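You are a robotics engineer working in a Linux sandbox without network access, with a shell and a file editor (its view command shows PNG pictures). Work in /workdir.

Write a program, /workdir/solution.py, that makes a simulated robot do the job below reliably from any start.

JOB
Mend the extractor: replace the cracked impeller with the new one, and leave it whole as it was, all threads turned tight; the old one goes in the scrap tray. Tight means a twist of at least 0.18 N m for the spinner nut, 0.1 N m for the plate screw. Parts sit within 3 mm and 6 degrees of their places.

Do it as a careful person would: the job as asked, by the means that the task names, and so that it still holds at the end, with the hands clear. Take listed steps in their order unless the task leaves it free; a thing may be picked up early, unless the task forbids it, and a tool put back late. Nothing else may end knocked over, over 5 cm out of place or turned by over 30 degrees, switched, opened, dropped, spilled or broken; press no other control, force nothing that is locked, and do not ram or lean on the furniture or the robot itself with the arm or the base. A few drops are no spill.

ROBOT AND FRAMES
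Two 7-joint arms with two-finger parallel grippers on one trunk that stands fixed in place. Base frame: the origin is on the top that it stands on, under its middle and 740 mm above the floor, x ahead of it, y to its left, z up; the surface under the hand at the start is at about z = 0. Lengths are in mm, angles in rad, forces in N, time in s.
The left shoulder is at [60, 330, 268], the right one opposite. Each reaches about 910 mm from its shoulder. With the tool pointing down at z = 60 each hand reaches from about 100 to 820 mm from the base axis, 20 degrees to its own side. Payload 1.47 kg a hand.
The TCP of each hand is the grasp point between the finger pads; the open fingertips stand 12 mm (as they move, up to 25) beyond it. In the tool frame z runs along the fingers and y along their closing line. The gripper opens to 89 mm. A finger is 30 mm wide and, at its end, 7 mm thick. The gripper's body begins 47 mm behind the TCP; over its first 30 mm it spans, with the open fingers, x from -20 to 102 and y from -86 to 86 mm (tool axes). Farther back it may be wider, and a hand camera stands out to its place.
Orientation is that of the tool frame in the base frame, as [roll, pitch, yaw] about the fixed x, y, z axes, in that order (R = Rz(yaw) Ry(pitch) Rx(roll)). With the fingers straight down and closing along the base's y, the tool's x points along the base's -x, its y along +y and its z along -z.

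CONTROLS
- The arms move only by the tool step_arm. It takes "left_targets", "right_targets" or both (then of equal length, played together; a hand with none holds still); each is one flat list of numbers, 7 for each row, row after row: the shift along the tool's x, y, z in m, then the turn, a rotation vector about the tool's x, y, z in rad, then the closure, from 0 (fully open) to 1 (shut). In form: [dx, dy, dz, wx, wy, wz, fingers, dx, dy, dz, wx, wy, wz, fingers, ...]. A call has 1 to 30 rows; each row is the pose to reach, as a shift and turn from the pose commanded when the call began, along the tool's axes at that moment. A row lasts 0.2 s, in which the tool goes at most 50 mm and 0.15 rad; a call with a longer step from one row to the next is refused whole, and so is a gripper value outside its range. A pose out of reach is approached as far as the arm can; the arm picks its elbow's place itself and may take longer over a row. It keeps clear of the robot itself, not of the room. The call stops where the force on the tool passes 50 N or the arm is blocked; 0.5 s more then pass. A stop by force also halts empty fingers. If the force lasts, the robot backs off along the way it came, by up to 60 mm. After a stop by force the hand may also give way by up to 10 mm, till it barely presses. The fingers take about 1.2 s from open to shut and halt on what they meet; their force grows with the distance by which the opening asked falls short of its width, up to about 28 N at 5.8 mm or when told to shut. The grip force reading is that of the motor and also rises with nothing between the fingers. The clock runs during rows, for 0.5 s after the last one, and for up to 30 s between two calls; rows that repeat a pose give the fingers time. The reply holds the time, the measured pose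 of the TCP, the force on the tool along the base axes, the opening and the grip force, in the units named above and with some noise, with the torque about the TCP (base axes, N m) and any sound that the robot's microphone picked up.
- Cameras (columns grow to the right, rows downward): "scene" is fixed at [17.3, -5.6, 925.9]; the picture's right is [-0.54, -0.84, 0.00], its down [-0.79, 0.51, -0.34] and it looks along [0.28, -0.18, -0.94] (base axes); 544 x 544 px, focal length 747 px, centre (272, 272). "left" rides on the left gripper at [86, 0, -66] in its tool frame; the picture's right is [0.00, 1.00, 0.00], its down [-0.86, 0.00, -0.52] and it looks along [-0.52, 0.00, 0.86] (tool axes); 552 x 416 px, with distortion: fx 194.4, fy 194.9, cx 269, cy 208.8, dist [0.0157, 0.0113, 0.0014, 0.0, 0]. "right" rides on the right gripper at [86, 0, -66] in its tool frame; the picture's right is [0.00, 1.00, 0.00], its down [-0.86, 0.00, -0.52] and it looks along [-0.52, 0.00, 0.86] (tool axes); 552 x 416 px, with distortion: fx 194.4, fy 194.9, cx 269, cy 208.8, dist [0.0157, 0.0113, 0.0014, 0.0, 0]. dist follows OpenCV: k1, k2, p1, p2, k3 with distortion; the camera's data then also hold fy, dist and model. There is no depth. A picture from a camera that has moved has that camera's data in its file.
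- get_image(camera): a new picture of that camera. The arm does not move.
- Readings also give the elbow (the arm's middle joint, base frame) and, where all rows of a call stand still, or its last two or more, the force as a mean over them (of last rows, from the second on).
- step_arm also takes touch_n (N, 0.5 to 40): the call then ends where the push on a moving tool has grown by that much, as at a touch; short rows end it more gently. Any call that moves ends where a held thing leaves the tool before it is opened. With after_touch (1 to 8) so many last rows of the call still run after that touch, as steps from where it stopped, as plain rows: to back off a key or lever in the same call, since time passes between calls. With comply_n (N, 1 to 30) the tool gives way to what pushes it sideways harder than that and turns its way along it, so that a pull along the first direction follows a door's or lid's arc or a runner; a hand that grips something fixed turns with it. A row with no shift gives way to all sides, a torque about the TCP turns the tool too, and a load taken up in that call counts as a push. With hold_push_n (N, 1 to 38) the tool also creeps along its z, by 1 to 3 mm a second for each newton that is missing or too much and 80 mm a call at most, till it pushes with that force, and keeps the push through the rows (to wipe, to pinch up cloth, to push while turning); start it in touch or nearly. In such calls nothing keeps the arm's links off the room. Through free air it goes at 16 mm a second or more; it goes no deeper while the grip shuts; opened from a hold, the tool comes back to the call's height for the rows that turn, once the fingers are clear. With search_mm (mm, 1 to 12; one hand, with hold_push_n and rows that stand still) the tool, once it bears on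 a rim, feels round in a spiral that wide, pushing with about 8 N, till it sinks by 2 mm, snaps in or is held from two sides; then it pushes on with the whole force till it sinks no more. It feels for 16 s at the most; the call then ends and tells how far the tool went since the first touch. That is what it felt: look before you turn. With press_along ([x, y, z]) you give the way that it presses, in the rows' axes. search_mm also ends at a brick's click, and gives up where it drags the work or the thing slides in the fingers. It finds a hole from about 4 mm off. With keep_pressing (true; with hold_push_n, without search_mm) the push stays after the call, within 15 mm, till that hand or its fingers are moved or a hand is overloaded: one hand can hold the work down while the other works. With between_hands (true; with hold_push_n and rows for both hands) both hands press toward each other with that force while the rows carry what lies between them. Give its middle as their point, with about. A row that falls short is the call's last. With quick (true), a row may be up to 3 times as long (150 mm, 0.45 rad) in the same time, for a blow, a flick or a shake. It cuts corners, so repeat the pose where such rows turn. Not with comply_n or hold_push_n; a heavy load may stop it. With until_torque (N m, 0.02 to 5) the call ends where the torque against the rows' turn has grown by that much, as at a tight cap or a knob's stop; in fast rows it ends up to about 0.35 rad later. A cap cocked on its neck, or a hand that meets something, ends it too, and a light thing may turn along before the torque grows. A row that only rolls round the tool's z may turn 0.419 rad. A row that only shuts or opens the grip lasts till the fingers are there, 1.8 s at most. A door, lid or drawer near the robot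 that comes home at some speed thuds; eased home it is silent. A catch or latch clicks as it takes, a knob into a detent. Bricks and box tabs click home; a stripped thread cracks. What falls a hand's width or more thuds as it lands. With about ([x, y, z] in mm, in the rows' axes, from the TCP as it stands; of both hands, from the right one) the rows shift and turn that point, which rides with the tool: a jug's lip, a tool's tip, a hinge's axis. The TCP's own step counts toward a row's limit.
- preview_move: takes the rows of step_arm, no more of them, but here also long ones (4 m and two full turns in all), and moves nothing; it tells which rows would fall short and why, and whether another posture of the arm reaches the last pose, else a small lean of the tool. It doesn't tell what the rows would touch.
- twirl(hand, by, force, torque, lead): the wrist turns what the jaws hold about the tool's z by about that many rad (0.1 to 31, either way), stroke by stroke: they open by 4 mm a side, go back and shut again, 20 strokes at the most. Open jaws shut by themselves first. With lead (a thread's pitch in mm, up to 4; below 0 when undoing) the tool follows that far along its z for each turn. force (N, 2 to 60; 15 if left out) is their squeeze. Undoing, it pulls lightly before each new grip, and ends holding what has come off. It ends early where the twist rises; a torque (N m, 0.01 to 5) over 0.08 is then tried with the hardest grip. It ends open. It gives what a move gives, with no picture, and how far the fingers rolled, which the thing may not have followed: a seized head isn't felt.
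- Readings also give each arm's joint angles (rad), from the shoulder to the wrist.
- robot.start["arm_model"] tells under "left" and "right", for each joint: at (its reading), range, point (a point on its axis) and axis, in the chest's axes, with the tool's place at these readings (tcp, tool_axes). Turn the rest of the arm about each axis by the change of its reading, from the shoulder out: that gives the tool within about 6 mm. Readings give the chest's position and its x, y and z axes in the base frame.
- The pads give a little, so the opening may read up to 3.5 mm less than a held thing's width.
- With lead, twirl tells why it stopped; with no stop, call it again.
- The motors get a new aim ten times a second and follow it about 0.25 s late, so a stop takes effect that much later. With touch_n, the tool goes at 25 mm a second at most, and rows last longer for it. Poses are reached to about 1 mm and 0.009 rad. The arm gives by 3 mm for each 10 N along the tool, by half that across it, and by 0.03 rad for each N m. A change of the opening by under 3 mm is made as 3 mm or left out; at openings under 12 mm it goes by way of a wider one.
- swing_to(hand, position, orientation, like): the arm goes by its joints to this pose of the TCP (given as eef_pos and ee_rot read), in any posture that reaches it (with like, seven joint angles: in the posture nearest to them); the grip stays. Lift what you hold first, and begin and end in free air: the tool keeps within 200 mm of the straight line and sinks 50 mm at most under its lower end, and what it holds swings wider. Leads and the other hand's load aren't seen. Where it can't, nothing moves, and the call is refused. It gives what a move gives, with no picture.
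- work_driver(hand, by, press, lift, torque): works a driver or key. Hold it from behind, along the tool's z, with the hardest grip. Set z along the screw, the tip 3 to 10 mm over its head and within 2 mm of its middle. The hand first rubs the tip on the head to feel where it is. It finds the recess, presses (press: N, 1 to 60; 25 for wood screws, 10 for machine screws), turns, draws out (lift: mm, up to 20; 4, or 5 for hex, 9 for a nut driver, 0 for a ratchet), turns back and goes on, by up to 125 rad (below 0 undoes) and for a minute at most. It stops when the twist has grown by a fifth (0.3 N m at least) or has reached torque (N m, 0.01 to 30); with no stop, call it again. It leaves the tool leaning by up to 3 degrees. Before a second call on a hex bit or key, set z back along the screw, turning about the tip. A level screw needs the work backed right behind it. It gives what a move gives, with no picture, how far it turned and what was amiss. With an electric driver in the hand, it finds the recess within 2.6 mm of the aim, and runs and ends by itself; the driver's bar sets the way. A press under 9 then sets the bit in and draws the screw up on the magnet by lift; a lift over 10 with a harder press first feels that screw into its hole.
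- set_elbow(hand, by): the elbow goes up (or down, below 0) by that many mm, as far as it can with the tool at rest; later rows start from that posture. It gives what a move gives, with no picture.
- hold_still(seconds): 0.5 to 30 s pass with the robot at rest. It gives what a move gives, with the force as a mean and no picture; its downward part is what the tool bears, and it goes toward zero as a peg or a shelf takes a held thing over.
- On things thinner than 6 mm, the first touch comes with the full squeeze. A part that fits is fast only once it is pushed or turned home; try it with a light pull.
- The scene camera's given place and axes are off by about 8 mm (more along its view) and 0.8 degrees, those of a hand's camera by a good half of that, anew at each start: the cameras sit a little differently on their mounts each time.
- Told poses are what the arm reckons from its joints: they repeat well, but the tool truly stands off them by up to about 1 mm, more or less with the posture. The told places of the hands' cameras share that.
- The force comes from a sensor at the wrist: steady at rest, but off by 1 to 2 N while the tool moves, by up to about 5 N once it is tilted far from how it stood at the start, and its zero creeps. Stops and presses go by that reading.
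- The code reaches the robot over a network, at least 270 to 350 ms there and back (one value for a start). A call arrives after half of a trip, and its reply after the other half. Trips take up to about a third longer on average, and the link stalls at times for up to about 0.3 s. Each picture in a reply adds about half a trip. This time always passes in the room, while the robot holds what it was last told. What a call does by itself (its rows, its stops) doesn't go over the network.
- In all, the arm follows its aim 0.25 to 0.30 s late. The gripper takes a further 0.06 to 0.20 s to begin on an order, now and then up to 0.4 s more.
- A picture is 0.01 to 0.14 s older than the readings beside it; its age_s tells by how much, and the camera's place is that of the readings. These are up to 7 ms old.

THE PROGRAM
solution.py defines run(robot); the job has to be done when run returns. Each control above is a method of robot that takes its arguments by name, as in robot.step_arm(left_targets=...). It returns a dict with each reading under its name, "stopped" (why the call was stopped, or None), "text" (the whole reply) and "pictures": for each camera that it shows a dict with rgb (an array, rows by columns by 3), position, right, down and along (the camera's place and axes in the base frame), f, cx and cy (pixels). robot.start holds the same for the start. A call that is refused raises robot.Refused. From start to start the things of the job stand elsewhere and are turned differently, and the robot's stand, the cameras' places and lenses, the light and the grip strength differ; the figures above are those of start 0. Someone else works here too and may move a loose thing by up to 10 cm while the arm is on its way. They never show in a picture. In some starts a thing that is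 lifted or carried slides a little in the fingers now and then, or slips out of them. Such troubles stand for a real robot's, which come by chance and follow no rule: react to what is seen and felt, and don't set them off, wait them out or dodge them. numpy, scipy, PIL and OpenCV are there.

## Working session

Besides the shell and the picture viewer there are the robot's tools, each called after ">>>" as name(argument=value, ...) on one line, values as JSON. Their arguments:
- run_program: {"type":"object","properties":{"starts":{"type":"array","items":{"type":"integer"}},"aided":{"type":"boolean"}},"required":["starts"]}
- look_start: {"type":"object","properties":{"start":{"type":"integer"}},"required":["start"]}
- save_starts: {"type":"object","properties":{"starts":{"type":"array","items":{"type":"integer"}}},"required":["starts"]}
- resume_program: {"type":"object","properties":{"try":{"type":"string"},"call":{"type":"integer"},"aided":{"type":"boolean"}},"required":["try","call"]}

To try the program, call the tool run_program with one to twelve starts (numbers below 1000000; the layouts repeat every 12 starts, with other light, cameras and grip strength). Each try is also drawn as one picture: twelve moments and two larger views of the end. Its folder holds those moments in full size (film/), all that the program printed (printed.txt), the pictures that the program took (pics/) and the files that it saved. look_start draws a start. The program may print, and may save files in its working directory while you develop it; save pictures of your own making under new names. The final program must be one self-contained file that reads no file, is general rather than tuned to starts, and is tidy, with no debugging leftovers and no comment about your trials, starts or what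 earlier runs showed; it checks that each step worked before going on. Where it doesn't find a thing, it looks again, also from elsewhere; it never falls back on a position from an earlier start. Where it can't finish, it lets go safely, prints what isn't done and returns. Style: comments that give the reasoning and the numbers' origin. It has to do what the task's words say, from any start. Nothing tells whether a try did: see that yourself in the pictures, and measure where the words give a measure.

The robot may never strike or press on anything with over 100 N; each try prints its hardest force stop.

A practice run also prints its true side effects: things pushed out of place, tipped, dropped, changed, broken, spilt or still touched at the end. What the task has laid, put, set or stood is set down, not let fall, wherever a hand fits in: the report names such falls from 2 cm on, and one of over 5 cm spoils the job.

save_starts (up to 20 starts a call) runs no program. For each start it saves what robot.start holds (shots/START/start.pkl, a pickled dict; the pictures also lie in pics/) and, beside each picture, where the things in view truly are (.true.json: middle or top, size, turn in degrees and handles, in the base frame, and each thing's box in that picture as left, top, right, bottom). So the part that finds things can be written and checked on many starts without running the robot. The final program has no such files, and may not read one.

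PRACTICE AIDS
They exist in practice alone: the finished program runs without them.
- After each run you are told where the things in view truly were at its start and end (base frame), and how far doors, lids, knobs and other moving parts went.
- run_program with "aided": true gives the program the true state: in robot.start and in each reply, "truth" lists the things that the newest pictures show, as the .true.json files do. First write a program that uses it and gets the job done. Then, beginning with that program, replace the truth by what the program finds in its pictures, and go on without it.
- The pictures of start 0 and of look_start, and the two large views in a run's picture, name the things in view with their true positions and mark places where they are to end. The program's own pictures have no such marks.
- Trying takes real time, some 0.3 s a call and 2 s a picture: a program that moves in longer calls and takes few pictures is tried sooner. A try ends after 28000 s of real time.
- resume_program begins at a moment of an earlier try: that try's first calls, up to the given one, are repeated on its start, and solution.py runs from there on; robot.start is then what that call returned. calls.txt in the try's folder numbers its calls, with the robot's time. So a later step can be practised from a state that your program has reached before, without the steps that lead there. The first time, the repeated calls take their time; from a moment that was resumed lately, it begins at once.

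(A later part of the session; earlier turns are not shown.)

```bash
cd /workdir && cat src/c_parts.py src/f_hands.py dev/wrap.py
```

```text
# Measures of the extractor and its driver, taken from close pictures and by touch.
PLATE_TOP, SHAFT_TOP, RIM, SPOUT_TOP, POST_TOP, TRAY_FLOOR = 56.0, 54.0, 62.0, 52.0, 85.0, 4.0
SPOUT = (22.0, 97.0, 35.0, 17.0, SPOUT_TOP)  # on the housing's +y side
SCREWS = ((61.2, 0.0), (-61.2, 0.0))
SCREW_IN, SCREW_OUT = 57.0, 63.0  # height of the driver's tip in a screw that is tight or free
SCREW_RECESS, SCREW_PITCH = 3.0, 1.0
SCREW_TURNS = 6.55  # the thread's six turns, and half a turn to be sure
NUT_PITCH, NUT_TURNS = 1.25, 6.4
BORE = (-33.0, 27.5)  # the driver's place in its stand


def make_parts():
    louvres = [Edge(square(half, 15.8), "white", 6.0) for half in (63.05, 51.7, 40.3, 29.1)]
    # The driver's edges are those of its red cap and collar, on the flat (+x) that faces the camera.
    handle = [Edge(mirrored([(15.6, y, 189.4) for y in (5.5, 7, 8.5)], (1, 0, 0)), "red"),
              Edge(mirrored([(10.3, y, 125.2) for y in (1, 3, 5)], (-1, 0, 0)), "red"),
              Edge(mirrored([(9.0, y, 103.0) for y in (1, 2.5, 4)], (1, 0, 0)), "red"),
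              Edge(mirrored([(x, 14.8, 197.0) for x in (2, 5, 8)], (0, 1, 0)), "red"),
              Edge(mirrored([(3.0, 11.9, z) for z in (108, 112)], (0, 1, 0)), "red")]
    rings = [[Edge(ring(39.75, 34), channel, 8.5, foot=ring(39.75, 32.7))] for channel in ("white", "green")]
    parts = housing, grille, plate, nut, old, new, _, stand, driver = [
        Part("housing", 80, RIM, QUARTER, [Edge(square(78, 59.7, 20), "white", 4.0)], extra=[SPOUT]),
        Part("grille", 80, 32, QUARTER, louvres + [Edge(square(21, 31, 6), "white")], (43, 0, 42, 62), 57.7),
        Part("plate", 75.5, 15, QUARTER, [Edge(square(75.5, 4, 20), "blue", foot=square(75.5, 0, 20))],
             (20.5, QUARTER / 2, 82, OPEN), 52.0),
        Part("nut", 14, 20, 0, [Edge(ring(11.8, 15.5), "red", foot=ring(13.3, 0))], (30, 0, 27.6, 44), 42.0),
        Part("old impeller", 44, 34, 0, rings[0], (38, 0, 23.3, 38), 12.0),
        Part("new impeller", 44, 34, 0, rings[1], (38, 0, 23.3, 38), 12.0),
        Part("tray", (75, 65), 30, np.pi, [Edge(square((75, 65), 30), "red", foot=square((72, 62), 0))]),
        Part("stand", (55, 47.5), 32, np.pi, [Edge(square((55, 47.5), 12), "wood", foot=square((55, 47.5), 0))],
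             extra=[(*BORE, 18, 18, POST_TOP)]),
        Part("driver", 17, 205, QUARTER, handle, (172, 0, 31.7, 55), 12.0),
    ]
    for part in (grille, plate, nut, old, new):
        part.host = housing
    driver.host, driver.seat[:2] = stand, BORE
    old.play = new.play = np.array([4, 1, 2, 0, 0.03, 0.003])
    nut.play = np.array([4, 1, 0.5, 0, 0, 0])  # too small for a picture to tell its lean
    return parts


# Marks that are measured from close up: the end of the driver's shaft, a screw's head, the stand's bore.
TIP = [Edge(mirrored([(0.3, y, 0) for y in (0.2, 0.5, 0.8, 1.1)], (1, 0, 0)), "dark"),
       Edge(mirrored([(0, 2.7, z) for z in (6, 7.5, 9, 10.5)], (0, 1, 0)), "dark")]
SCREW_HEAD = Part("screw", 4.7, 3, 0, [Edge(ring(4.7, 2, count=16), "steel")])
BORE_MOUTH = Part("bore", 3.1, 0, 0, [Edge(ring(3.1, 0, count=16), "dark")])


# ---------------------------------------------------------------------------------- handling

HOVER = 66.0  # over a grip: the fingertips then clear even the driver's cap
CARRY = 78.0  # a load's underside on its way: over the housing's rim and every loose part
AGREE = 0.5   # share of a part's edge points that must agree for it to count as seen
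HANDY = 330.0  # from its own base, where a hand has the most room to turn


def best_first(ways):
    """Sorts (merit, ...) tuples and drops the merits."""
    return [way[1:] for way in sorted(ways, key=lambda way: -way[0])]


class Hands:
    """Finding, fetching, carrying and placing the parts, with whichever arm has the room."""

    def __init__(self, robot):
        left, right = self.arms = Arm(robot, "left"), Arm(robot, "right")
        left.other, right.other = right, left
        parts = make_parts()
        self.housing, self.grille, self.plate, self.nut, self.old, self.new, self.tray, self.stand, self.driver = parts
        self.room = Room(self.arms, parts)
        self.closed = self.nut_on = True

    # ------------------------------------------------------------------------------ moving

    def travel(self, arm, goal, opening=None, then=(), alone=True):
        """Takes the hand to goal, if there is a clear way and the poses after it are in reach too."""
        if alone:
            self.retire(arm.other)
        other = arm.other.aim, arm.other.width
        for way in islice(self.room.routes(arm, arm.aim, goal, max(arm.width, opening or 0), other), 8):
            if arm.reaches([*way[1:], *then]):
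                arm.opening = arm.opening if opening is None else opening
                # Each corner is held for a row, for the arm follows late and would cut it.
                legs = [[*line(a, b, 25 if arm.load else 40, 0.14), b] for a, b in zip(way, way[1:]) if np.any(a != b)]
                arm.play(sum(legs, []) + [goal])
                return True
        return False

    def retire(self, arm):
        if np.linalg.norm(arm.aim[:3] - arm.rest[:3]) > 10 and not self.travel(arm, arm.rest, alone=False):
            raise Trouble(f"the {arm.name} hand has no way back to its rest")

    # ------------------------------------------------------------------------------ looking

    def look(self, arm):
        """A picture without what the load hides."""
        view = arm.look()
        if arm.load:
            outline = arm.load.outline
            view.hide(place(arm.load_pose(), np.vstack([outline, outline + [0, 0, arm.load.height]])))
        return view

    def outlooks(self, arm, near):
        """Pictures from where the hand is, then from higher up and from other sides."""
        yield self.look(arm)
        for turn in (0.7, -0.7, 2.0, -2.0):
            goal = pose(near, 300, arm.azimuth(near) + turn)
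            if self.room.clearance(arm, goal, OPEN)[0] > 10 and self.travel(arm, goal):
                yield self.look(arm)

    def locate(self, arm, part):
        """Measures where the part, or what it sits in, now is; someone may have moved it by 100 mm."""
        if part.pose is None:
            return self.locate(arm, part.host)
        shape = self.grille if part is self.housing and self.closed else part
        last, views = at_height(part.pose, part.pose[2] + (shape.home if shape is not part else 0)), []
        for view in self.outlooks(arm, last):
            views.append(view)
            guess, _ = search(views, shape, last[2], last, 130 * len(views) ** 0.5)
            guess[3] = last[3] + (wrap(guess[3] - last[3], shape.period) if shape.period else 0)
            found, share = max((fit(views, shape, start) for start in (last, guess)), key=lambda result: result[1])
            if share > AGREE:
                part.pose = at_height(found, part.pose[2])
                return None
        raise Trouble(f"the {part.name} is not to be seen")

    def find_fallen(self, arm, part):
        """Looks for a part that slipped out: it may be back in its place, on the table or on the fan."""
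        near, views = part.pose, []
        part.pose = None
        home = part.at
        if part is self.driver:  # the next grip shows whether it slid back down its bore
            if np.hypot(*(near - home)[:2]) > 5:
                raise Trouble("the driver has fallen over")
            return
        part.pose = pose(near, 0, near[3])
        for view in self.outlooks(arm, near):
            views.append(view)
            guesses = [search(views, part, z, near, 130 * len(views) ** 0.5)[0] for z in (0, home[2], RIM)]
            found, share = max((fit(views, part, guess, FALLEN) for guess in guesses), key=lambda result: result[1])
            if share > AGREE:
                found[3] = near[3] + (wrap(found[3] - near[3], part.period) if part.period else 0)
                part.pose = pose(found, 0, found[3]) if found[2] < 6 else found
                unfastened = part is self.grille and not self.closed or part is self.nut and not self.nut_on
                if np.linalg.norm((found - home)[:3]) < 5 and not unfastened:
                    part.pose = None
                return
        raise Trouble(f"the {part.name} fell and is not to be seen")

    def check_load(self, arm):
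        """Measures how the load lies in the fingers, where it may have slid."""
        part = arm.load
        view = arm.look()
        expected = compose(view.tool, arm.held)
        # In the tool's axes: it can slide along and turn about the closing line, but hardly across it.
        tries = [fit([view], part, compose(view.tool, arm.held + [x, 0, 0, 0, 0, 0]), part.play, 10) for x in (0, -6, 6)]
        found, share = max(tries, key=lambda result: result[1] - 0.02 * np.linalg.norm((result[0] - expected)[:3]))
        if abs(arm.width - part.grip_width) > 4 or share < 0.4:
            raise Trouble(f"the {part.name} is not in the hand as it should be")
        arm.held = compose(inverse(view.tool), found)

    # ------------------------------------------------------------------------------ gripping

    def grips(self, arm, part, at, lean=0.0):
        """Tool poses that grip the part at that pose, the room that each has, and how handy each is."""
        height = at[2] + part.grip_height + 12 * abs(lean)  # a leaning fingertip dips with its corner
        yaws = arm.unwound(at, at[3] + part.grip_turn + np.arange(0, 6.28, part.period or np.pi / 8))
        tools = np.array([pose(at, height, yaw, lean * heading(yaw)) for yaw in yaws])
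        room = np.min([self.room.clearance(arm, tools + [0, 0, up, 0, 0, 0], part.opening, [at, part.at])
                       for up in (0, 90)], 0)
        strain = 4 * np.abs(yaws - arm.azimuth(at)) + np.abs(arm.radius(at) - HANDY) / 40
        return tools, room, np.minimum(room, 30) - strain

    def choices(self, part, end=None, leans=(0.0, 0.12, 0.22)):
        """Ways (arm, tool pose) to grip the part that will also do at the pose end(arm), the best first.

        Near its own base an arm has room only if the hand leans away from it.
        """
        for lean in leans:
            found = []
            for arm in self.arms:
                tools, room, merit = self.grips(arm, part, part.at, lean)
                if end:  # a round part may be turned at will on its way
                    _, end_room, end_merit = self.grips(arm, part, end(arm), lean)
                    room = np.minimum(room, end_room if part.period else end_room.max())
                    merit = merit + (end_merit if part.period else end_merit.max())
                at_work = np.linalg.norm(arm.aim[:3] - arm.rest[:3]) > 10
                found += [(m + 5 * at_work, arm, tool) for m, r, tool in zip(merit, room, tools) if r > 5]
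            yield from best_first(found)[:8]

    def fetch(self, part, choices):
        """Grips the part in the first of choices() that can be reached; returns the arm."""
        for _ in range(4):
            before = part.at
            for arm, tool in islice(choices(), 24):
                if self.travel(arm, at_height(tool, tool[2] + HOVER), part.opening, [tool]):
                    break
            else:
                raise Trouble(f"no hand can reach the {part.name}")
            grip = compose(inverse(before), tool)
            self.locate(arm, part)
            tool = compose(part.at, grip)
            tool[3] = arm.aim[3] + wrap(tool[3] - arm.aim[3])
            hover = at_height(tool, tool[2] + HOVER)
            if np.linalg.norm(hover[:3] - arm.aim[:3]) > 12 or abs(hover[3] - arm.aim[3]) > 0.15:
                continue  # it isn't where it was: choose and look again
            arm.align(hover)
            if not arm.rise(-HOVER, 5, touch_n=5):
                arm.grip(0)
                if abs(arm.width - part.grip_width) < 3:
                    at = part.at
                    if part is self.driver or not part.period:  # these count their yaw from the hand's
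                        at[3] = tool[3]
                    arm.load, arm.held = part, compose(inverse(tool), at)
                    arm.held[3] = wrap(arm.held[3])
                    return arm
                arm.grip(part.opening)
            arm.move(hover, 10)
        raise Trouble(f"the fingers don't get hold of the {part.name}")

    def lift(self, arm, to=CARRY):
        """Lifts the load, the first 24 mm gently and only while nothing holds it back."""
        if arm.rise(24, 2.5, touch_n=7):
            raise Stuck(f"the {arm.load.name} doesn't come free")
        arm.load.pose = None
        arm.rise(max(to - arm.load_pose()[2], 1), 12)

    # ------------------------------------------------------------------------------ placing

    def stance(self, arm, at):
        """The load's pose for being put at that pose, with the yaw that suits the arm."""
        at = np.array(at, float)
        if arm.load.period:
            at[3] = arm.unwound(at, at[3] - arm.held[3]) + arm.held[3]
        else:
            tools, _, merit = self.grips(arm, arm.load, at, -arm.held[4])
            at[3] = tools[merit.argmax(), 3]
        return at

    def bring(self, arm, at, height=CARRY):
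        """Carries the load to that height over the pose."""
        return self.travel(arm, arm.carrying(at_height(at, height)), then=[arm.carrying(at)])

    def over(self, arm, at, height):
        """Whether the load hangs at that height over the pose, which a new look may have moved."""
        return np.linalg.norm(arm.load_pose()[:3] - [at[0], at[1], height]) < 12

    def lower(self, arm, at, force=3.0):
        """Lowers the load till it bears on something; returns how far it then is over that pose."""
        arm.rise(at[2] - 4 - arm.load_pose()[2], 4, touch_n=force)
        return arm.load_pose()[2] - at[2]

    def wiggle(self, arm, radius, twist=0.0, force=3.0):
        """Presses lightly and goes once round a small circle, so that the load finds its way in."""
        angles = np.linspace(0, 2 * np.pi, 17)
        steps = np.zeros((17, 6))
        steps[:, :2], steps[:, 3] = heading(angles).T, twist * np.sin(3 * angles)
        circle = arm.carrying(compose(arm.aim, arm.held) + radius * steps)
        arm.play(polyline([arm.aim, *circle, arm.aim], turn=0.14), hold_push_n=force)

    def seat(self, arm, at, above, slack=2.5):
        """Lowers the load into a close fit from that height; where it hangs on the rim, it is wiggled in."""
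        arm.align(arm.carrying(at_height(at, above)))
        twist = 0.014 if arm.load in (self.plate, self.grille) else 0  # 1 mm at their edges
        for radius in (1.0, 1.5, 2.2, 3.0):
            if self.lower(arm, at) < slack:
                return
            self.wiggle(arm, radius, twist)
        if self.lower(arm, at) > slack:
            raise Trouble(f"the {arm.load.name} doesn't go into its place")

    def release(self, arm, loose_at=None):
        """Lets go; a part that isn't in its place keeps its pose, at the height loose_at."""
        part, at = arm.load, arm.load_pose()
        part.pose = None if loose_at is None else pose(at, loose_at, at[3])
        arm.load = None
        arm.grip(part.opening)
        arm.rise(HOVER, 15)

    def can_park(self, arm, part):
        """Whether the arm has some choice of spots for the part."""
        return len(list(islice(self.room.free_spots(arm, part, arm.rest, -part.grip_turn), 6))) == 6

    def park(self, arm, near=None):
        """Sets the load down on a free spot of the table."""
        part = arm.load
        for at in islice(self.room.free_spots(arm, part, arm.aim if near is None else near, arm.held[3]), 0, 60, 4):
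            if self.room.table_room(at[None]) and self.bring(arm, at):
                self.check_load(arm)
                arm.move(arm.carrying(at_height(at, 50)), 15)
                if self.lower(arm, at) < 6:
                    return self.release(arm, 0)
                arm.move(arm.carrying(at_height(at, CARRY)), 15)
                self.room.table &= np.linalg.norm(MAP - at[:3], axis=-1) > part.half[0]  # something lies there
        raise Trouble(f"there is no free spot for the {part.name}")




# ======================= development wrapper (not part of the final program) =======================
import pickle, time, traceback, sys
np.set_printoptions(precision=2, suppress=True, linewidth=220)
_print = print; LOG = open("log.txt", "w")
def print(*a, **k):
    _print(*a, file=LOG, flush=True)
    if str(a[0]).startswith(("While", "== FAIL", "== CRASH", "== DONE", "Not done")): _print(*a)
SHOTS = []; TRUTH = {}; STATE = {}
TN = {"screw": "plate screw", "housing": "fan housing", "grille": "fan grille", "plate": "inlet plate", "nut": "spinner nut", "old impeller": "cracked impeller",
      "new impeller": "new impeller", "tray": "scrap tray", "stand": "screwdriver stand", "driver": "cross screwdriver"}
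def fp(p): return "(%.1f %.1f %.1f y%.1f l%.1f,%.1f)" % (*p[:3], *np.degrees(p[3:6]))
_play, _look, _fit, _search, _reaches = Arm.play, Arm.look, fit, search, Arm.reaches
CALLS = [0]
class Counting:
    def __init__(s, r): s.r = r; s.start = r.start; s.Refused = r.Refused
    def __getattr__(s, n):
        f = getattr(s.r, n)
        def g(**k):
            out = f(**k); CALLS[0] += 1; STATE["last"] = out
            return out
        return g
def play(self, poses, **o):
    who = [f.name for f in traceback.extract_stack(limit=5)[:-1] if f.name not in ("move", "rise", "wait", "<lambda>", "roll")][-1]
    try:
        return _play(self, poses, **o)
    except self.robot.Refused as e: print("    refused", str(e)[:150]); raise
    finally:
        r = self.reply; heard = " ".join(x for x in r["text"].split("\n") if x.startswith("heard"))
        print("  #%d t%.0f %s %s n%d %s %s F%s Mz%.2f w%.1f %s %s" % (CALLS[0], r["clock"], self.name[0], who, len(np.atleast_2d(poses)),
              ",".join("%s%g" % (k[0], v) for k, v in o.items() if k != "press_along"), fp(self.pose), np.round(self.read("ft_force"), 1), self.read("moment")[2], self.width,
              (r["stopped"] or "")[11:75], heard), flush=True)
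def look(self):
    v = _look(self); r = STATE["last"]; P = dict(r["pictures"][self.name])
    P.update(cam=self.name, pose=v.tool, w=self.width, truth=r.get("truth"), mount=self.mount.copy(), call=CALLS[0], step=STATE.get("step"),
             load=self.load and self.load.name, held=None if self.load is None else self.held.copy(), who=[f.name for f in traceback.extract_stack(limit=7)[:-1]])
    SHOTS.append(P); TRUTH.clear()
    for t in r.get("truth") or []:
        if "centre" in t: TRUTH.setdefault(t["name"], []).append(t)
    if "plate screw" in TRUTH and STATE.get("step", 0) > 1: print("      screws", [(t["centre"], t["foot_top_z"], t["tilt"]) for t in TRUTH["plate screw"]])
    return v
def fit(views, part, guess, *a, **k):
    t0 = time.process_time(); p, s = _fit(views, part, guess, *a, **k); e = ""
    for t in sorted(TRUTH.get(TN.get(part.name), []), key=lambda t: np.linalg.norm(p[:2] - t["centre"][:2]))[:1]:
        c = np.array(t["centre"][:2], float); y = np.radians(t["yaw"])
        if part.name == "housing": c -= 17 * heading(y + QUARTER)
        mid = place(p, (0, 0, part.height / 2))
        e = "err %s dyaw %.1f true z %s tilt %s" % (mid[:2] - c, np.degrees(wrap(p[3] - y, QUARTER)) if part.period else 0, t["foot_top_z"], t["tilt"])
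    print("    fit[%d] %s x%d %s share %.2f moved %.1f %s" % (len(SHOTS) - 1, part.name, len(views), fp(p), s, np.linalg.norm((p - guess)[:3]), e), flush=True)
    return p, s
def search(views, part, *a):
    p, s = _search(views, part, *a); print("    search %s %s %.2f" % (part.name, fp(p), s)); return p, s
def reaches(self, way):
    ok = _reaches(self, way)
    if not ok: print("    unreachable", self.name, len(way), fp(way[-1]), STATE["last"]["text"][:150].replace("\n", " | "))
    return ok
Arm.play, Arm.look, Arm.reaches = play, look, reaches
def snapshot(job):
    return dict(seat=job.nut.seat.copy(), parts={p.name: p.pose for p in job.room.parts}, arms={a.name: dict(mount=a.mount.copy(), aim=a.aim.copy(), opening=a.opening, load=a.load and a.load.name, held=a.held) for a in job.arms},
                room=(job.room.easel, job.room.table, job.room.walls), job={k: (v.copy() if isinstance(v, (list, np.ndarray)) else v) for k, v in vars(job).items() if k in KEEP})
KEEP = ("tight", "turns", "closed", "levels", "nut_on", "slid", "driver_turn")
def run(robot):
    robot = Counting(robot); job = Job(robot); snaps = {}; first = 0
    if RESUME:
        first = RESUME[1]; S = pickle.loads(RESUME[0])
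        for p in job.room.parts: p.pose = S["parts"][p.name]
        for a in job.arms:
            d = S["arms"][a.name]; a.mount[:] = d["mount"]; a.aim = d["aim"]; a.opening = d["opening"]; a.held = d["held"]
            a.load = next((p for p in job.room.parts if p.name == d["load"]), None)
        job.room.easel, job.room.table, job.room.walls = S["room"]; vars(job).update(S["job"]); job.nut.seat = S["seat"]
    try:
        for k, (name, step) in enumerate(job.steps()):
            if k < first: continue
            if k >= STOP: break
            STATE["step"] = k; snaps[k] = (CALLS[0], pickle.dumps(snapshot(job)))
            print("== STEP %d %s at call %d cpu %.0f" % (k, name, CALLS[0], time.process_time()), flush=True)
            if not job.attempt(name, step):
                print("== FAILED", name); break
            if k == 0: print("   easel", job.room.easel, "sides", job.room.walls, "fan", fp(job.housing.pose), "mounts", [a.mount * [1, 1, 1, 57.3, 57.3, 57.3] for a in job.arms])
        else: print("== DONE")
    except Exception: print("== CRASH"); print(traceback.format_exc()); _print(traceback.format_exc()[-500:])
    snaps["end"] = (CALLS[0], pickle.dumps(snapshot(job)))
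    pickle.dump(SHOTS, open("shots.pkl", "wb")); pickle.dump(snaps, open("snaps.pkl", "wb"))
```

```bash
cd /workdir && sed -n 1,330p src/g_job.py
```

```text
# ---------------------------------------------------------------------------------- the job

STROKE_OPENING = 40.0  # the fingers between two strokes on the nut, 6 mm off it on each side


class Job(Hands):
    """The steps of the repair. Each can be tried again after it went wrong part of the way."""

    def __init__(self, robot):
        super().__init__(robot)
        self.levels = [SCREW_IN, SCREW_IN]  # how high each screw stands
        self.turns = [0.0, 0.0]  # how far each has been undone
        self.tight = [True, True]
        self.slid = np.zeros(6)  # how far the fan was slid to make room
        self.driver_turn = 0.0

    # ------------------------------------------------------------------------------ getting to know the table

    def survey(self):
        """Finds everything from above, then calibrates both cameras on the grille."""
        views = {arm: [] for arm in self.arms}
        order = sorted(self.arms, key=lambda arm: abs(arm.aim[1]))
        for arm in order:
            arm.move(at_height(arm.aim, max(arm.aim[2], 330)))  # over the driver and the easel
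        for turn in (0.0, 0.8, -0.8):
            for arm in order:
                for goal in (pose((300, 110 * arm.side), 390, 0.15 * arm.side), arm.rest):
                    if self.travel(arm, goal + [0, 0, 0, turn * arm.side, 0, 0], OPEN, alone=False):
                        views[arm].append(arm.look())
            everything = sum(views.values(), [])
            fan, score = search(everything, self.grille, self.grille.home, MAP[0, 0] / 2 + MAP[-1, -1] / 2, (330, 640))
            self.stand.pose, votes = find_stand(everything, self.stand)
            scores = [score]
            for part in (self.new, self.tray):
                part.pose, score = search(everything, part, 0, MAP[0, 0] / 2 + MAP[-1, -1] / 2, (330, 640))
                scores.append(score)
            if min(scores) > 0.35 and votes > 0.9:
                break
        else:
            raise Trouble("the fan, the new impeller, the tray or the driver is not to be seen")
        self.housing.pose = at_height(fan, 0)
        self.room.survey(everything)
        for arm in order[::-1]:
            views[arm] += self.calibrate(arm, views[arm])
        everything = sum(views.values(), [])
        self.housing.pose = find_spout(everything, self.housing.pose)
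        for part in (self.new, self.tray, self.stand):
            part.pose, _ = fit(everything, part, part.pose)
        self.room.survey(everything)

    def calibrate(self, arm, earlier):
        """Fits the camera's mounting to pictures of the grille from several sides and heights.

        The earlier pictures were taken from far to its side, and so fix the camera's turn about the tool.
        """
        views, far, seems_at, last = [], [], [], self.grille.at
        for turn, z in ((0.0, 300), (1.7, 240), (0.6, 150), (-0.6, 150), (-1.7, 240)):
            for ahead in (0, 50, 100):  # farther out, where the mast or an arm's base is near
                goal = pose(last[:2] + [ahead, 0], z, arm.azimuth(last) + turn)
                if self.room.clearance(arm, goal, OPEN)[0] > 12 and self.travel(arm, goal):
                    views.append(arm.look())
                    if z > 200:  # closer up, a camera's error is enough to take one louvre for the next
                        at, share = seeming_pose(views[-1], self.grille, last, 25 if far else 130)
                        if share > 0.8:
                            far.append(views[-1])
                            seems_at.append(at)
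                            last = at_height(at, last[2])
                    break
        share = 0
        if len(far) > 1:
            last, _ = fit(far, self.grille, last, seems_at=seems_at)
            last, share = fit(views, self.grille, last, reach=4, seems_at=[last] * len(views))
        if share < 0.8:
            raise Trouble(f"the {arm.name} camera's pictures of the grille don't agree")
        last, _ = fit(views + earlier, self.grille, last, reach=3, seems_at=[last] * len(views + earlier))
        self.housing.pose = at_height(last, 0)
        return views

    # ------------------------------------------------------------------------------ planning

    def swings(self, arm, held, axis, heights):
        """Ranges of yaw, of three, two and one quarter turns, in which the arm can turn a load at that axis."""
        yaws = arm.azimuth(axis) + np.arange(-16, 17) * QUARTER / 8
        grip = inverse(held)
        room = np.min([self.room.clearance(arm, [compose(pose(axis, z, yaw), grip) for yaw in yaws], STROKE_OPENING,
                                           self.housing.pose) for z in heights], 0)
        for quarters in (3, 2, 1):
            worst = ndimage.minimum_filter1d(room, 8 * quarters + 1, mode="constant", cval=-np.inf)
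            best = np.argmax(np.minimum(worst, 30) - 0.1 * np.abs(yaws - yaws[16]))
            if worst[best] > 12:
                yield yaws[best - 4 * quarters], yaws[best + 4 * quarters]

    def driver_choices(self):
        """Ways to grip the driver with which both screws can be turned by half a turn or more at a stroke.

        The hand leans away from its own shoulder where the stand is close to it.
        """
        found = []
        for arm in self.arms:
            for lean in (0.0, 0.15, 0.3, 0.45):
                held = inverse(pose((0, 0), self.driver.grip_height, 0, (lean, 0)))
                swing = min(np.ptp(next(self.swings(arm, held, place(self.housing.pose, (*screw, 0)), (SCREW_IN, CARRY)), 0))
                            for screw in SCREWS)
                if swing > 3:
                    found += [(merit + 4 * swing - 40 * lean - 8 * (lean > 0), arm, tool) for tool, room, merit
                              in zip(*self.grips(arm, self.driver, self.driver.at, lean)) if room > 5]
        return best_first(found)

    def presses(self, arm, tool):
        """Poses in which the other hand can hold the spout down while this one grips the grille there."""
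        found = []
        outward = self.housing.pose[3] + QUARTER
        tip = place(self.housing.pose, (SPOUT[0], SPOUT[1], SPOUT_TOP))
        for lean in (0.4, 0.55):
            for turn in (-2.2, -QUARTER, -0.95, 0.95, QUARTER, 2.2):
                corner = (7 * abs(np.sin(turn)) + 13 * abs(np.cos(turn))) * np.sin(lean)  # it touches first
                press = pose(tip, tip[2] + corner, arm.other.unwound(tip, outward + turn), lean * heading(outward))
                press[:3] = place(press, (0, 0, finger_reach(0)))
                poses = [press, compose(press, pose((0, 0), HOVER, 0))]
                room = min(self.room.clearance(arm.other, poses, 0, self.housing.pose,
                                               (tool + [0, 0, up, 0, 0, 0], self.grille.grip_width)).min() for up in (0, 25))
                if room > 5:
                    found.append((min(room, 25) - 3 * abs(press[3] - arm.other.azimuth(tip)) - 20 * lean, press))
        return sorted(found, key=lambda way: -way[0])

    def grille_choices(self):
        """Grips on the grille that leave the other hand a way to the spout.

        Fingers that close along the spout's line are best at keeping the fan from tipping.
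        """
        found, arms = [], [arm for arm in self.arms if self.can_park(arm, self.grille)]
        for rank, (arm, tool) in enumerate(self.choices(self.grille, leans=[0.0])):
            for merit, press in self.presses(arm, tool)[:1] if arm in arms else []:
                found.append((merit - 2 * rank + 15 * abs(np.cos(tool[3] - self.housing.pose[3])), arm, tool, press))
        for arm, tool, press in best_first(found):
            above = compose(press, pose((0, 0), HOVER, 0))
            if any(self.room.routes(arm.other, arm.other.rest, above, OPEN, (tool, self.grille.grip_width))):
                yield arm, tool

    def workable(self, at):
        """Whether the grille and the screws can be reached with the fan at that pose."""
        real, self.housing.pose = self.housing.pose, at
        fine = bool(self.driver_choices()) and any(self.grille_choices())
        self.housing.pose = real
        return fine

    # ------------------------------------------------------------------------------ the fan as a whole

    def slide_fan(self, way):
        """Slides the closed fan over the table by the grille's boss."""
        def end(_):
            return at_height(self.housing.pose + way[-1], self.grille.home)

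        arm = self.fetch(self.grille, lambda: self.choices(self.grille, end, (0.0, 0.2, 0.3, 0.4)))
        start = self.housing.pose
        try:
            arm.play(polyline(arm.aim + way, 5))
        finally:
            self.housing.pose = pose(arm.load_pose(), 0, start[3])
            self.slid[:2] += (self.housing.pose - start)[:2]
            self.release(arm)
        expected = self.housing.pose
        self.locate(arm, self.housing)
        self.slid[:2] += (self.housing.pose - expected)[:2]

    def make_room(self):
        """Where the fan stands too close to the robot, slides it to the nearest spot with room to spare."""
        for _ in range(3):
            for way in self.room.slides(self.housing, 11):
                spare = 8 if len(way) > 1 else 2  # a slide ends some mm off
                ends = [self.housing.pose + way[-1] + pose(spare * heading(k * QUARTER), 0, 0) for k in range(4)]
                if not np.any(way[-1] % 20) and all(map(self.workable, ends)):
                    break
            else:
                raise Trouble("there is no room to work on the fan")
            if len(way) == 1:
                return
            self.slide_fan(way)
        raise Trouble("the fan doesn't slide to where there is room")

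    def restore_fan(self):
        if np.linalg.norm(self.slid) > 12:
            way = min(self.room.slides(self.housing, 4), key=lambda way: np.linalg.norm(way[-1] + self.slid))
            if len(way) > 1:
                self.slide_fan(way)
        if np.linalg.norm(self.slid) > 30:
            raise Trouble("the fan is not back where it stood")

    # ------------------------------------------------------------------------------ the grille

    def take_off_grille(self):
        """The catch can hold more than the fan weighs, so the other hand holds the spout down."""
        if not self.closed:
            return self.put_aside(self.grille)
        self.make_room()
        arm = self.fetch(self.grille, self.grille_choices)
        holder, start = arm.other, arm.aim
        for _, press in self.presses(arm, arm.aim)[:4]:
            above = compose(press, pose((0, 0), HOVER, 0))
            if self.travel(holder, above, 0, [press], alone=False):
                break
        else:
            raise Trouble("the other hand doesn't get to the spout")
        if not holder.move(compose(press, pose((0, 0), -6, 0)), 5, touch_n=4) or abs(holder.aim[2] - press[2]) > 5:
            raise Trouble("the other hand missed the spout")
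        holder.wait(4, hold_push_n=15)
        idle = arm.push
        for _ in range(10):
            arm.rise(3, 1.5)
            if "pop" in arm.reply["text"] or (arm.pose[2] > start[2] + 5 and idle - arm.push < 3):
                self.closed = False
                break
        else:
            arm.move(start, 3)
        holder.move(above, 8)
        if self.closed:
            raise Trouble("the grille doesn't come off")
        self.retire(holder)
        self.lift(arm)
        self.park(arm)

    def put_aside(self, part):
        """Takes a part that is free off the fan."""
        if not part.aside:
            arms = [arm for arm in self.arms if self.can_park(arm, part)]
            arm = self.fetch(part, lambda: (way for way in self.choices(part) if way[0] in arms))
            self.lift(arm, CARRY + 8)  # the screws hang out below the plate
            self.park(arm)

    def put_on_grille(self):
        arm, at = self.bring_square(self.grille)
        self.seat(arm, at, RIM + 4, 6)
        for force in (3, 3, 12, 22, 32, 38):
            if force == 3:
                self.wiggle(arm, 1.2, 0.014)
            else:
                arm.wait(8, hold_push_n=force)
            if "snap" in arm.reply["text"]:
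                break
        else:
            arm.move(arm.pose, 2)
            raise Trouble("the grille doesn't snap in")
        arm.move(arm.pose, 2)
        self.closed = True
        self.release(arm)

    def bring_square(self, part):
        """Brings the plate or grille over the housing, which is measured first: they will hide it."""
        def choices():
            return self.choices(part, lambda _: at_height(self.housing.pose, part.home))

        for arm, tool in islice(choices(), 4):
            over = compose(at_height(self.housing.pose, part.home), compose(inverse(part.at), tool))
            if self.travel(arm, pose(over, 140, arm.unwound(over, over[3])), OPEN):
                self.locate(arm, self.housing)
                break
        arm = self.fetch(part, choices)
        self.lift(arm)
        at = self.stance(arm, at_height(self.housing.pose, part.home))
        if not self.bring(arm, at):
            raise Trouble(f"there is no way to the housing with the {part.name}")
        self.check_load(arm)
        return arm, at

    # ------------------------------------------------------------------------------ threads

    def begin_strokes(self, arm, axis, heights, undo):
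        """Carries the load over the axis, to the start of the widest stroke there is room for."""
        for swing in self.swings(arm, arm.held, axis, heights):
            start, end = swing if undo else swing[::-1]
            stroke = arm.carrying(line(pose(axis, heights[0], start), pose(axis, heights[0], end), turn=QUARTER))
            if self.travel(arm, arm.carrying(pose(axis, CARRY, start)), then=stroke):
                return start, end
        raise Trouble(f"there is no room to turn the {arm.load.name}")

    def wind(self, arm, axis, end, step, press, tight, samples):
        """Turns the load clockwise toward the yaw end, in small steps once it bites; tells whether it is tight."""
        twist, onset = 0.0, 0.45 * tight
        while arm.load_yaw > end + 0.03:
            if twist < 0.7 * onset and not arm.roll(axis, end, step, hold_push_n=press, until_torque=onset):
                return False
            arm.roll(axis, max(end, arm.load_yaw - 0.05), step, rest=2, hold_push_n=press)
            twist = arm.twist(samples)
            if twist > tight:
                return True
        return False

    def ease(self, arm, axis):
        """Takes the twist off the load in steps too small to turn it back."""
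        for _ in range(6):
            if abs(arm.twist()) > 0.06:
                arm.roll(axis, arm.load_yaw + 0.02 * np.sign(arm.twist()), 0.1)

    def take_driver(self):
        arm = self.fetch(self.driver, self.driver_choices)
        self.driver_turn = arm.aim[3] - self.stand.pose[3]
        self.lift(arm, POST_TOP + 15)
        return arm

    def gauge_driver(self, arm, mark, at, beside):
        """Stands the driver's tip beside a mark, and measures both in one picture; returns the mark's pose.

        The touch gives the tip's height, which the camera can hardly tell from its place.
        """
        self.check_load(arm)
        arm.move(arm.carrying(at_height(beside, beside[2] + 14)))
        self.lower(arm, at_height(beside, beside[2] - 6))
        arm.wait(4, hold_push_n=5)
        view, stands = arm.look(), arm.load_pose()
        arm.rise(16, 6)
        whole = Part("driver", 17, 205, QUARTER, self.driver.edges + TIP)
        tip, share = fit([view], whole, at_height(stands, beside[2]), np.array([4, 2, 0, 0.02, 0.04, 0.005]), 5)
        found, seen = fit([view], mark, at, np.array([1, 1, 1, 0, 0, 0]), 4)
        if abs(stands[2] - beside[2]) > 8 or min(share, seen) < AGREE:
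            raise Trouble(f"the driver's tip and the {mark.name} are not where they should be")
        arm.held = compose(inverse(view.tool), tip)
        return found

    def stow_driver(self, arm):
        def bore():
            at = self.driver.at
            at[3] = arm.unwound(at, at[3] + self.driver_turn)
            return at

        for _ in range(3):
            if not self.bring(arm, bore(), POST_TOP + 15):
                raise Trouble("there is no way back to the stand")
            self.locate(arm, self.stand)
            if self.over(arm, bore(), POST_TOP + 15):
                break
```

```bash
cd /workdir && sed -n 331,640p src/g_job.py; cat dev/dry.py
```

```text
        mouth = at_height(bore(), POST_TOP)
        mouth[:2] = self.gauge_driver(arm, BORE_MOUTH, mouth, compose(mouth, pose((0, 10), 0, 0)))[:2]
        self.seat(arm, at_height(mouth, POST_TOP - 15), POST_TOP + 4)
        # The bore is long and close, so it takes some force to set a leaning driver upright.
        for radius in (0, 2, 4):
            if radius:
                self.wiggle(arm, radius, force=6)
            if self.lower(arm, at_height(mouth, self.driver.home), 10) < 6:
                return self.release(arm)
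        raise Trouble("the driver sticks in its stand")

    def turn_screws(self, undo):
        todo = [k for k in (0, 1) if (self.turns[k] < SCREW_TURNS if undo else not self.tight[k])]
        if todo:
            arm = self.take_driver()
            for k in todo:
                if not any(self.turn_screw(arm, k, undo) for _ in range(5)):
                    raise Trouble("a plate screw doesn't " + ("come out" if undo else "go tight"))
            self.stow_driver(arm)

    def turn_screw(self, arm, k, undo):
        """Turns a screw free or tight; gives up where the tip's height shows that it left the recess or slid.

        Strokes of whole quarter turns keep the cross in line with its recess.
        """
        def spot(aside=0.0):
            return place(self.housing.pose, (SCREWS[k][0], SCREWS[k][1] + aside, 0))

        for _ in range(3):
            start, end = self.begin_strokes(arm, spot(), (SCREW_IN, CARRY), undo)
            self.locate(arm, self.housing)
            if self.over(arm, spot(), CARRY):
                break
        aside = 18 * np.sign(np.sin(self.housing.pose[3] - start) + 1e-9)  # the shaft mustn't hide the screw
        axis = self.gauge_driver(arm, SCREW_HEAD, pose(spot(), self.levels[k], 0), pose(spot(aside), PLATE_TOP, start))
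        arm.align(arm.carrying(pose(axis, SCREW_OUT + SCREW_RECESS + 3, start)))

        turn, done = (end - start) / (2 * np.pi), False
        for stroke in range(int((SCREW_TURNS + 2.5) / abs(turn))):
            level = self.levels[k]
            arm.tare()
            self.lower(arm, pose(axis, level, start))
            arm.wait(2, hold_push_n=7)
            if arm.load_pose()[2] > level + 1.5:
                self.wiggle(arm, 1.0, 0.2, 4)
            if undo:  # a screw that is free may jam in its hole, and from 0.3 N m on the fan turns along
                self.tight[k] = False
                bites = arm.roll(axis, end, 0.4, hold_push_n=7, until_torque=0.2 if level > SCREW_IN + 2 else 0.5)
            else:  # fast rows overshoot, so they are kept for where the screw is far from home
                near = level + SCREW_PITCH * turn < SCREW_IN + 1
                bites = self.wind(arm, axis, end, 0.12 if near else 0.4, 9, 0.18, 2)
            tip = arm.load_pose()[2]
            lost = stroke > 0 and abs(tip - np.clip(level + SCREW_PITCH * turn, SCREW_IN, SCREW_OUT)) > 1.5
            if not lost:
                self.levels[k] = np.clip(tip, SCREW_IN, SCREW_OUT)
                # The count of turns has to agree with the height, but a free screw rises no further.
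                shown, top = (tip - SCREW_IN) / SCREW_PITCH, tip > SCREW_OUT - 1.5
                turns = self.turns[k] + (arm.load_yaw - start) / (2 * np.pi)
                self.turns[k] = np.clip(turns, shown - 0.6, np.inf if top else shown + 0.7)
                self.tight[k] = not undo and bites and tip < SCREW_IN + 1.2
                if undo and bites and top:
                    self.turns[k] = SCREW_TURNS
                done = self.turns[k] >= SCREW_TURNS if undo else self.tight[k]
            if bites:
                self.ease(arm, axis)
                if not undo and tip > SCREW_OUT - 2:  # it binds as it starts, so it is backed out again
                    arm.roll(axis, min(start, arm.load_yaw + QUARTER), 0.1, until_torque=0.2)
            # Slowly off the screw, lest the tip take a free one along.
            arm.move(arm.carrying(pose(axis, max(tip, level) + SCREW_RECESS + 3, arm.load_yaw)), 2)
            if lost or done or bites:
                break
            arm.roll(axis, start, 0.4)
        arm.move(arm.carrying(pose(axis, CARRY, arm.load_yaw)), 2)
        return done

    def nut_holds(self, arm):
        """Whether the nut is on its thread: a pull of 2 mm then takes about 5 N."""
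        start = arm.pose
        arm.play([at_height(arm.aim, start[2] + up) for up in (0, 1, 2.2, 2.2, 2.2)])
        holds = arm.pose[2] < start[2] + 1.2
        if holds:
            arm.move(at_height(arm.aim, start[2]))
        return holds

    def regrip_nut(self, arm, axis, yaw):
        arm.grip(STROKE_OPENING)
        arm.held = inverse(pose((0, 0), self.nut.grip_height, 0))
        arm.roll(axis, yaw, 0.4, self.nut.seat[2] - compose(arm.aim, arm.held)[2])
        arm.tare()
        arm.grip(0)
        if abs(arm.width - self.nut.grip_width) > 3:
            raise Trouble("the fingers lost the nut")

    def nut_swing(self, arm):
        held = inverse(pose((0, 0), self.nut.grip_height, 0))
        return next(self.swings(arm, held, self.housing.pose, (self.nut.home, CARRY)), None)

    def grip_nut(self):
        """Grips the nut on its shaft at the start of an undoing stroke; returns the arm and that stroke's yaws."""
        def choices():
            ways = best_first([(np.ptp(swing) - arm.radius(self.housing.pose) / 1000, arm, swing)
                               for arm in self.arms for swing in [self.nut_swing(arm)] if swing])
            height = self.nut.seat[2] + self.nut.grip_height
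            return [(arm, pose(self.housing.pose, height, swing[0])) for arm, swing in ways]

        arm = self.fetch(self.nut, choices)
        swing = self.nut_swing(arm)
        if swing is None:
            raise Trouble("there is no room to turn the nut")
        return arm, swing

    def take_off_nut(self):
        nut = self.nut
        if not self.nut_on:
            return self.put_aside(nut)
        arm, (start, end) = self.grip_nut()
        axis, climb = self.housing.pose, NUT_PITCH * (end - start) / (2 * np.pi)
        # The push keeps the fan from turning along while the nut breaks loose.
        arm.wait(3, hold_push_n=12)
        arm.roll(axis, start + 0.7, 0.07, hold_push_n=12)
        arm.move(at_height(arm.aim, arm.pose[2]))
        for _ in range(int(NUT_PITCH * (NUT_TURNS + 3) / climb)):
            arm.roll(axis, end, 0.4, climb)
            nut.seat[2] = min(nut.seat[2] + climb, nut.home + NUT_PITCH * NUT_TURNS)
            if not self.nut_holds(arm):
                self.nut_on = False
                self.lift(arm)
                return self.park(arm)
            self.regrip_nut(arm, axis, start)
        raise Trouble("the spinner nut doesn't come off")

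    def start_nut(self):
        """Brings the nut to the shaft and turns it till its thread has caught; returns as grip_nut does."""
        nut = self.nut

        def choices():
            ways = self.choices(nut, lambda _: at_height(self.housing.pose, nut.home))
            return (way for way in ways if self.nut_swing(way[0]))

        arm = self.fetch(nut, choices)
        self.lift(arm)
        for _ in range(3):
            start, end = self.begin_strokes(arm, self.housing.pose, (nut.home, CARRY), False)
            self.locate(arm, self.housing)
            if self.over(arm, self.housing.pose, CARRY):
                break
        self.check_load(arm)
        axis, nut.seat[2] = self.housing.pose, nut.home + NUT_PITCH * NUT_TURNS
        for radius in (0, 1.0, 1.8, 2.6):
            arm.align(arm.carrying(pose(axis, SHAFT_TOP + 4, start)))
            self.lower(arm, pose(axis, nut.seat[2], start))
            if radius:
                self.wiggle(arm, radius)
            arm.roll(axis, end, 0.3, hold_push_n=4, until_torque=0.25)
            if self.nut_holds(arm):
                nut.seat[2] += NUT_PITCH * (end - start) / (2 * np.pi)
                self.nut_on = True
                return arm, self.nut_swing(arm) or (end, start)
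            arm.rise(SHAFT_TOP + 4 - arm.load_pose()[2], 3)
            arm.roll(axis, start, 0.4)
        raise Trouble("the spinner nut doesn't catch its thread")

    def put_on_nut(self):
        nut = self.nut
        arm, (end, start) = self.grip_nut() if self.nut_on else self.start_nut()
        axis, climb = self.housing.pose, NUT_PITCH * (end - start) / (2 * np.pi)
        for _ in range(int(NUT_PITCH * (NUT_TURNS + 2) / -climb)):
            self.regrip_nut(arm, axis, start)
            near = nut.seat[2] + climb < nut.home + 0.6 * NUT_PITCH
            tight = self.wind(arm, axis, end, 0.1 if near else 0.4, 10, 0.22, 4)
            nut.seat[2] = max(nut.seat[2] + NUT_PITCH * (arm.load_yaw - start) / (2 * np.pi), nut.home)
            if tight:  # a little more, and the twist must still be there
                arm.roll(axis, arm.load_yaw - 0.15, 0.05, rest=2, hold_push_n=10)
                tight = arm.twist(6) > 0.2
            arm.move(at_height(arm.aim, arm.pose[2]))
            if tight:
                self.release(arm)
                if nut.seat[2] < nut.home + 2 * NUT_PITCH:
                    return
                self.take_off_nut()
                raise Trouble("the spinner nut binds before it is down")
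        raise Trouble("the spinner nut doesn't go tight")

    # ------------------------------------------------------------------------------ plate and impellers

    def take_off_plate(self):
        self.turn_screws(undo=True)
        try:
            self.put_aside(self.plate)
        except Stuck:  # a screw still holds by its last turn
            self.turns = [SCREW_TURNS - 1.2] * 2
            raise

    def put_on_plate(self):
        arm, at = self.bring_square(self.plate)
        self.seat(arm, at, RIM + 4)
        self.release(arm)

    def tray_spot(self, arm):
        """The place in the tray that lies handiest for the arm, 10 mm or more from the tray's walls."""
        spots = place(self.tray.pose, [(x, y, 0) for x in (0, -18, 18) for y in (0, -8, 8)])
        return pose(min(spots, key=lambda spot: abs(arm.radius(spot) - HANDY)), TRAY_FLOOR, 0)

    def bring_round(self, part, target, end):
        """Fetches an impeller and brings it over the pose end(arm) in the tray or housing, which is then measured."""
        if not any(self.choices(part, end)):  # no one grip will do at both ends, so it is set down between the arms
            arm = self.fetch(part, lambda: self.choices(part, leans=(0.0, 0.2) if part.pose is None else (0.0, 0.2, 0.4)))
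            self.lift(arm)
            self.park(arm, pose((HANDY, 0), 0, 0))
        arm = self.fetch(part, lambda: self.choices(part, end))
        self.lift(arm)
        for _ in range(3):
            at = self.stance(arm, end(arm))
            if not self.bring(arm, at):
                raise Trouble(f"there is no way to the {target.name} with the {part.name}")
            self.locate(arm, target)
            if self.over(arm, end(arm), CARRY):
                self.check_load(arm)
                return arm, pose(end(arm), at[2], at[3])
        raise Trouble(f"the {target.name} doesn't stay in one place")

    def scrap_old(self):
        arm, at = self.bring_round(self.old, self.tray, self.tray_spot)
        arm.move(arm.carrying(at_height(at, 45)), 12)
        if self.lower(arm, at) > 6:
            raise Trouble("the old impeller doesn't go down into the tray")
        self.release(arm, TRAY_FLOOR)

    def put_in_new(self):
        arm, at = self.bring_round(self.new, self.housing, lambda _: at_height(self.housing.pose, self.new.home))
        self.seat(arm, at, RIM + 4, 4)
        self.release(arm)

    # ------------------------------------------------------------------------------ the whole

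    def free_hands(self):
        """After a trouble: puts away what is held and takes both hands back to their rests."""
        for arm in self.arms:
            arm.move(arm.pose)
        for arm in self.arms:
            part = arm.load
            if part is None:
                if arm.aim[2] < 200:
                    arm.rise(HOVER, 10)
            elif abs(arm.width - part.grip_width) > 4:
                part.pose, arm.load = arm.load_pose(), None
                arm.rise(HOVER + 20, 10)
                arm.grip(part.opening)
                self.find_fallen(arm, part)
            elif part is self.driver:
                arm.rise(max(POST_TOP + 15 - arm.load_pose()[2], 1), 3)
                self.stow_driver(arm)
            elif arm.rise(12, 2, touch_n=5):  # it is fast to the fan
                arm.move(at_height(arm.aim, arm.pose[2] - 1))
                self.nut_on |= part is self.nut
                self.closed |= part is self.grille
                self.release(arm)
            else:
                self.lift(arm)
                self.park(arm)
        for arm in sorted(self.arms, key=lambda arm: -np.hypot(*arm.aim[4:])):  # a leaning hand is the outer one
            self.retire(arm)

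    def steps(self):
        return [("finding the things", self.survey),
                ("taking off the grille", self.take_off_grille),
                ("undoing the plate screws", lambda: self.turn_screws(undo=True)),
                ("taking off the plate", self.take_off_plate),
                ("taking off the spinner nut", self.take_off_nut),
                ("putting the cracked impeller in the tray", self.scrap_old),
                ("putting in the new impeller", self.put_in_new),
                ("tightening the spinner nut", self.put_on_nut),
                ("putting on the plate", self.put_on_plate),
                ("tightening the plate screws", lambda: self.turn_screws(undo=False)),
                ("snapping on the grille", self.put_on_grille),
                ("sliding the fan back", self.restore_fan),
                ("taking the hands clear", self.free_hands)]

    def works(self, name, step):
        try:
            step()
        except (Trouble, self.arms[0].robot.Refused) as trouble:
            print(f"While {name}: {trouble}.")
            return False
        return True

    def attempt(self, name, step):
        for _ in range(4):
            if self.works(name, step):
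                return True
            if not any(self.works("freeing the hands", self.free_hands) for _ in range(3)):
                break
        return False


def run(robot):
    job = Job(robot)
    steps = job.steps()
    for done, (name, step) in enumerate(steps):
        if not job.attempt(name, step):
            print("Not done: " + "; ".join(name for name, _ in steps[done:]) + ".")
            return
    print("The new impeller is in, the extractor is whole, and the cracked impeller is in the tray.")
# planning dry run: the robot is replaced by perfect instant motion
import sys; sys.path.insert(0,'/workdir/dev')
MAIN=__name__=='__main__'
import h; from h import *; src(*'abcdefg'); globals().update(vars(h))
LOG=[]
def play(self,poses,**o):
    poses=np.array(poses,ndmin=2); self.aim=poses[-1].copy(); self.reply={'text':'pop snap','stopped':None}; J.rows+=len(poses); J.calls+=1
    if o.get('touch_n')==4: self.aim[2]+=5.5
    return o.get('touch_n')==4
Arm.play=play; Arm.pose=property(lambda s:s.aim.copy()); Arm.push=0.0
def width(s):
    if s.opening: return s.opening
    return s.load.grip_width if s.load else getattr(J,'want',0)
Arm.width=property(width); Arm.twist=lambda s,n=1:0.3; Arm.tare=lambda s:None
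Arm.reaches=lambda s,way: bool(arm_balls(s,polyline([s.aim,*way]),30)[2].min()>-3)
class Dry(Job):
    def locate(s,arm,part): pass
    def check_load(s,arm): pass
    def gauge_driver(s,arm,mark,at,beside): return at
    def lower(s,arm,at,force=3): arm.aim[2]+=at[2]-arm.load_pose()[2]; return 0
    def fetch(s,part,ch):
        s.want=part.grip_width; arm=super().fetch(part,ch); l=np.hypot(*arm.aim[4:])
        LOG.append('%s:%s%s'%(part.name[:3],arm.name[0],'(%.2f)'%l if l>0.02 else '')); return arm
    def park(s,arm,near=None):
        p=arm.load; super().park(arm,near); LOG.append('@%d,%d'%tuple(p.pose[:2]))
    def turn_screw(s,arm,k,undo):
        a,b=s.begin_strokes(arm,place(s.housing.pose,(*SCREWS[k],0)),(SCREW_IN,CARRY),undo); LOG.append('q%d'%round(abs(a-b)/QUARTER))
        arm.roll(arm.load_pose(),b,0.4); s.turns[k]=7*undo; s.tight[k]=not undo; return True
    def nut_holds(s,arm): return s.nut.seat[2]<49.9 or s.step>7
    def wind(s,arm,axis,end,*a): arm.roll(axis,end,0.4); return s.nut.seat[2]<42.5
    def slide_fan(s,way): LOG.append('slide%d,%d'%tuple(way[-1][:2])); super().slide_fan(way)
def dry(run,start,change=None):
    global J
    real=h.Job; h.Job=Dry; Arm.pose=P0; J=job=offjob(run,start,1); h.Job=real; Arm.pose=property(lambda s:s.aim.copy())
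    job.rows=job.calls=0; LOG.clear(); t0=time.process_time()
    job.tight=[True,True]; job.turns=[0,0]; job.slid=np.zeros(6); job.nut_on=True
    if change and not change(job): return None
    ok=True
    for k,(name,step) in enumerate(job.steps()):
        if k==0: continue
        job.step=k+1
        try: step()
        except Trouble as e: LOG.append('FAIL %s: %s'%(name,e)); ok=False; break
        if k==6: job.new.seat[2]=12
    print(start,start%12,'ok' if ok else 'FAIL','cpu %.0f'%(time.process_time()-t0),' '.join(LOG),flush=True); return job
P0=property(lambda s: pose((300,0),300,0))
if MAIN:
    for s in map(int,sys.argv[2:]): dry(int(sys.argv[1]),s)
```

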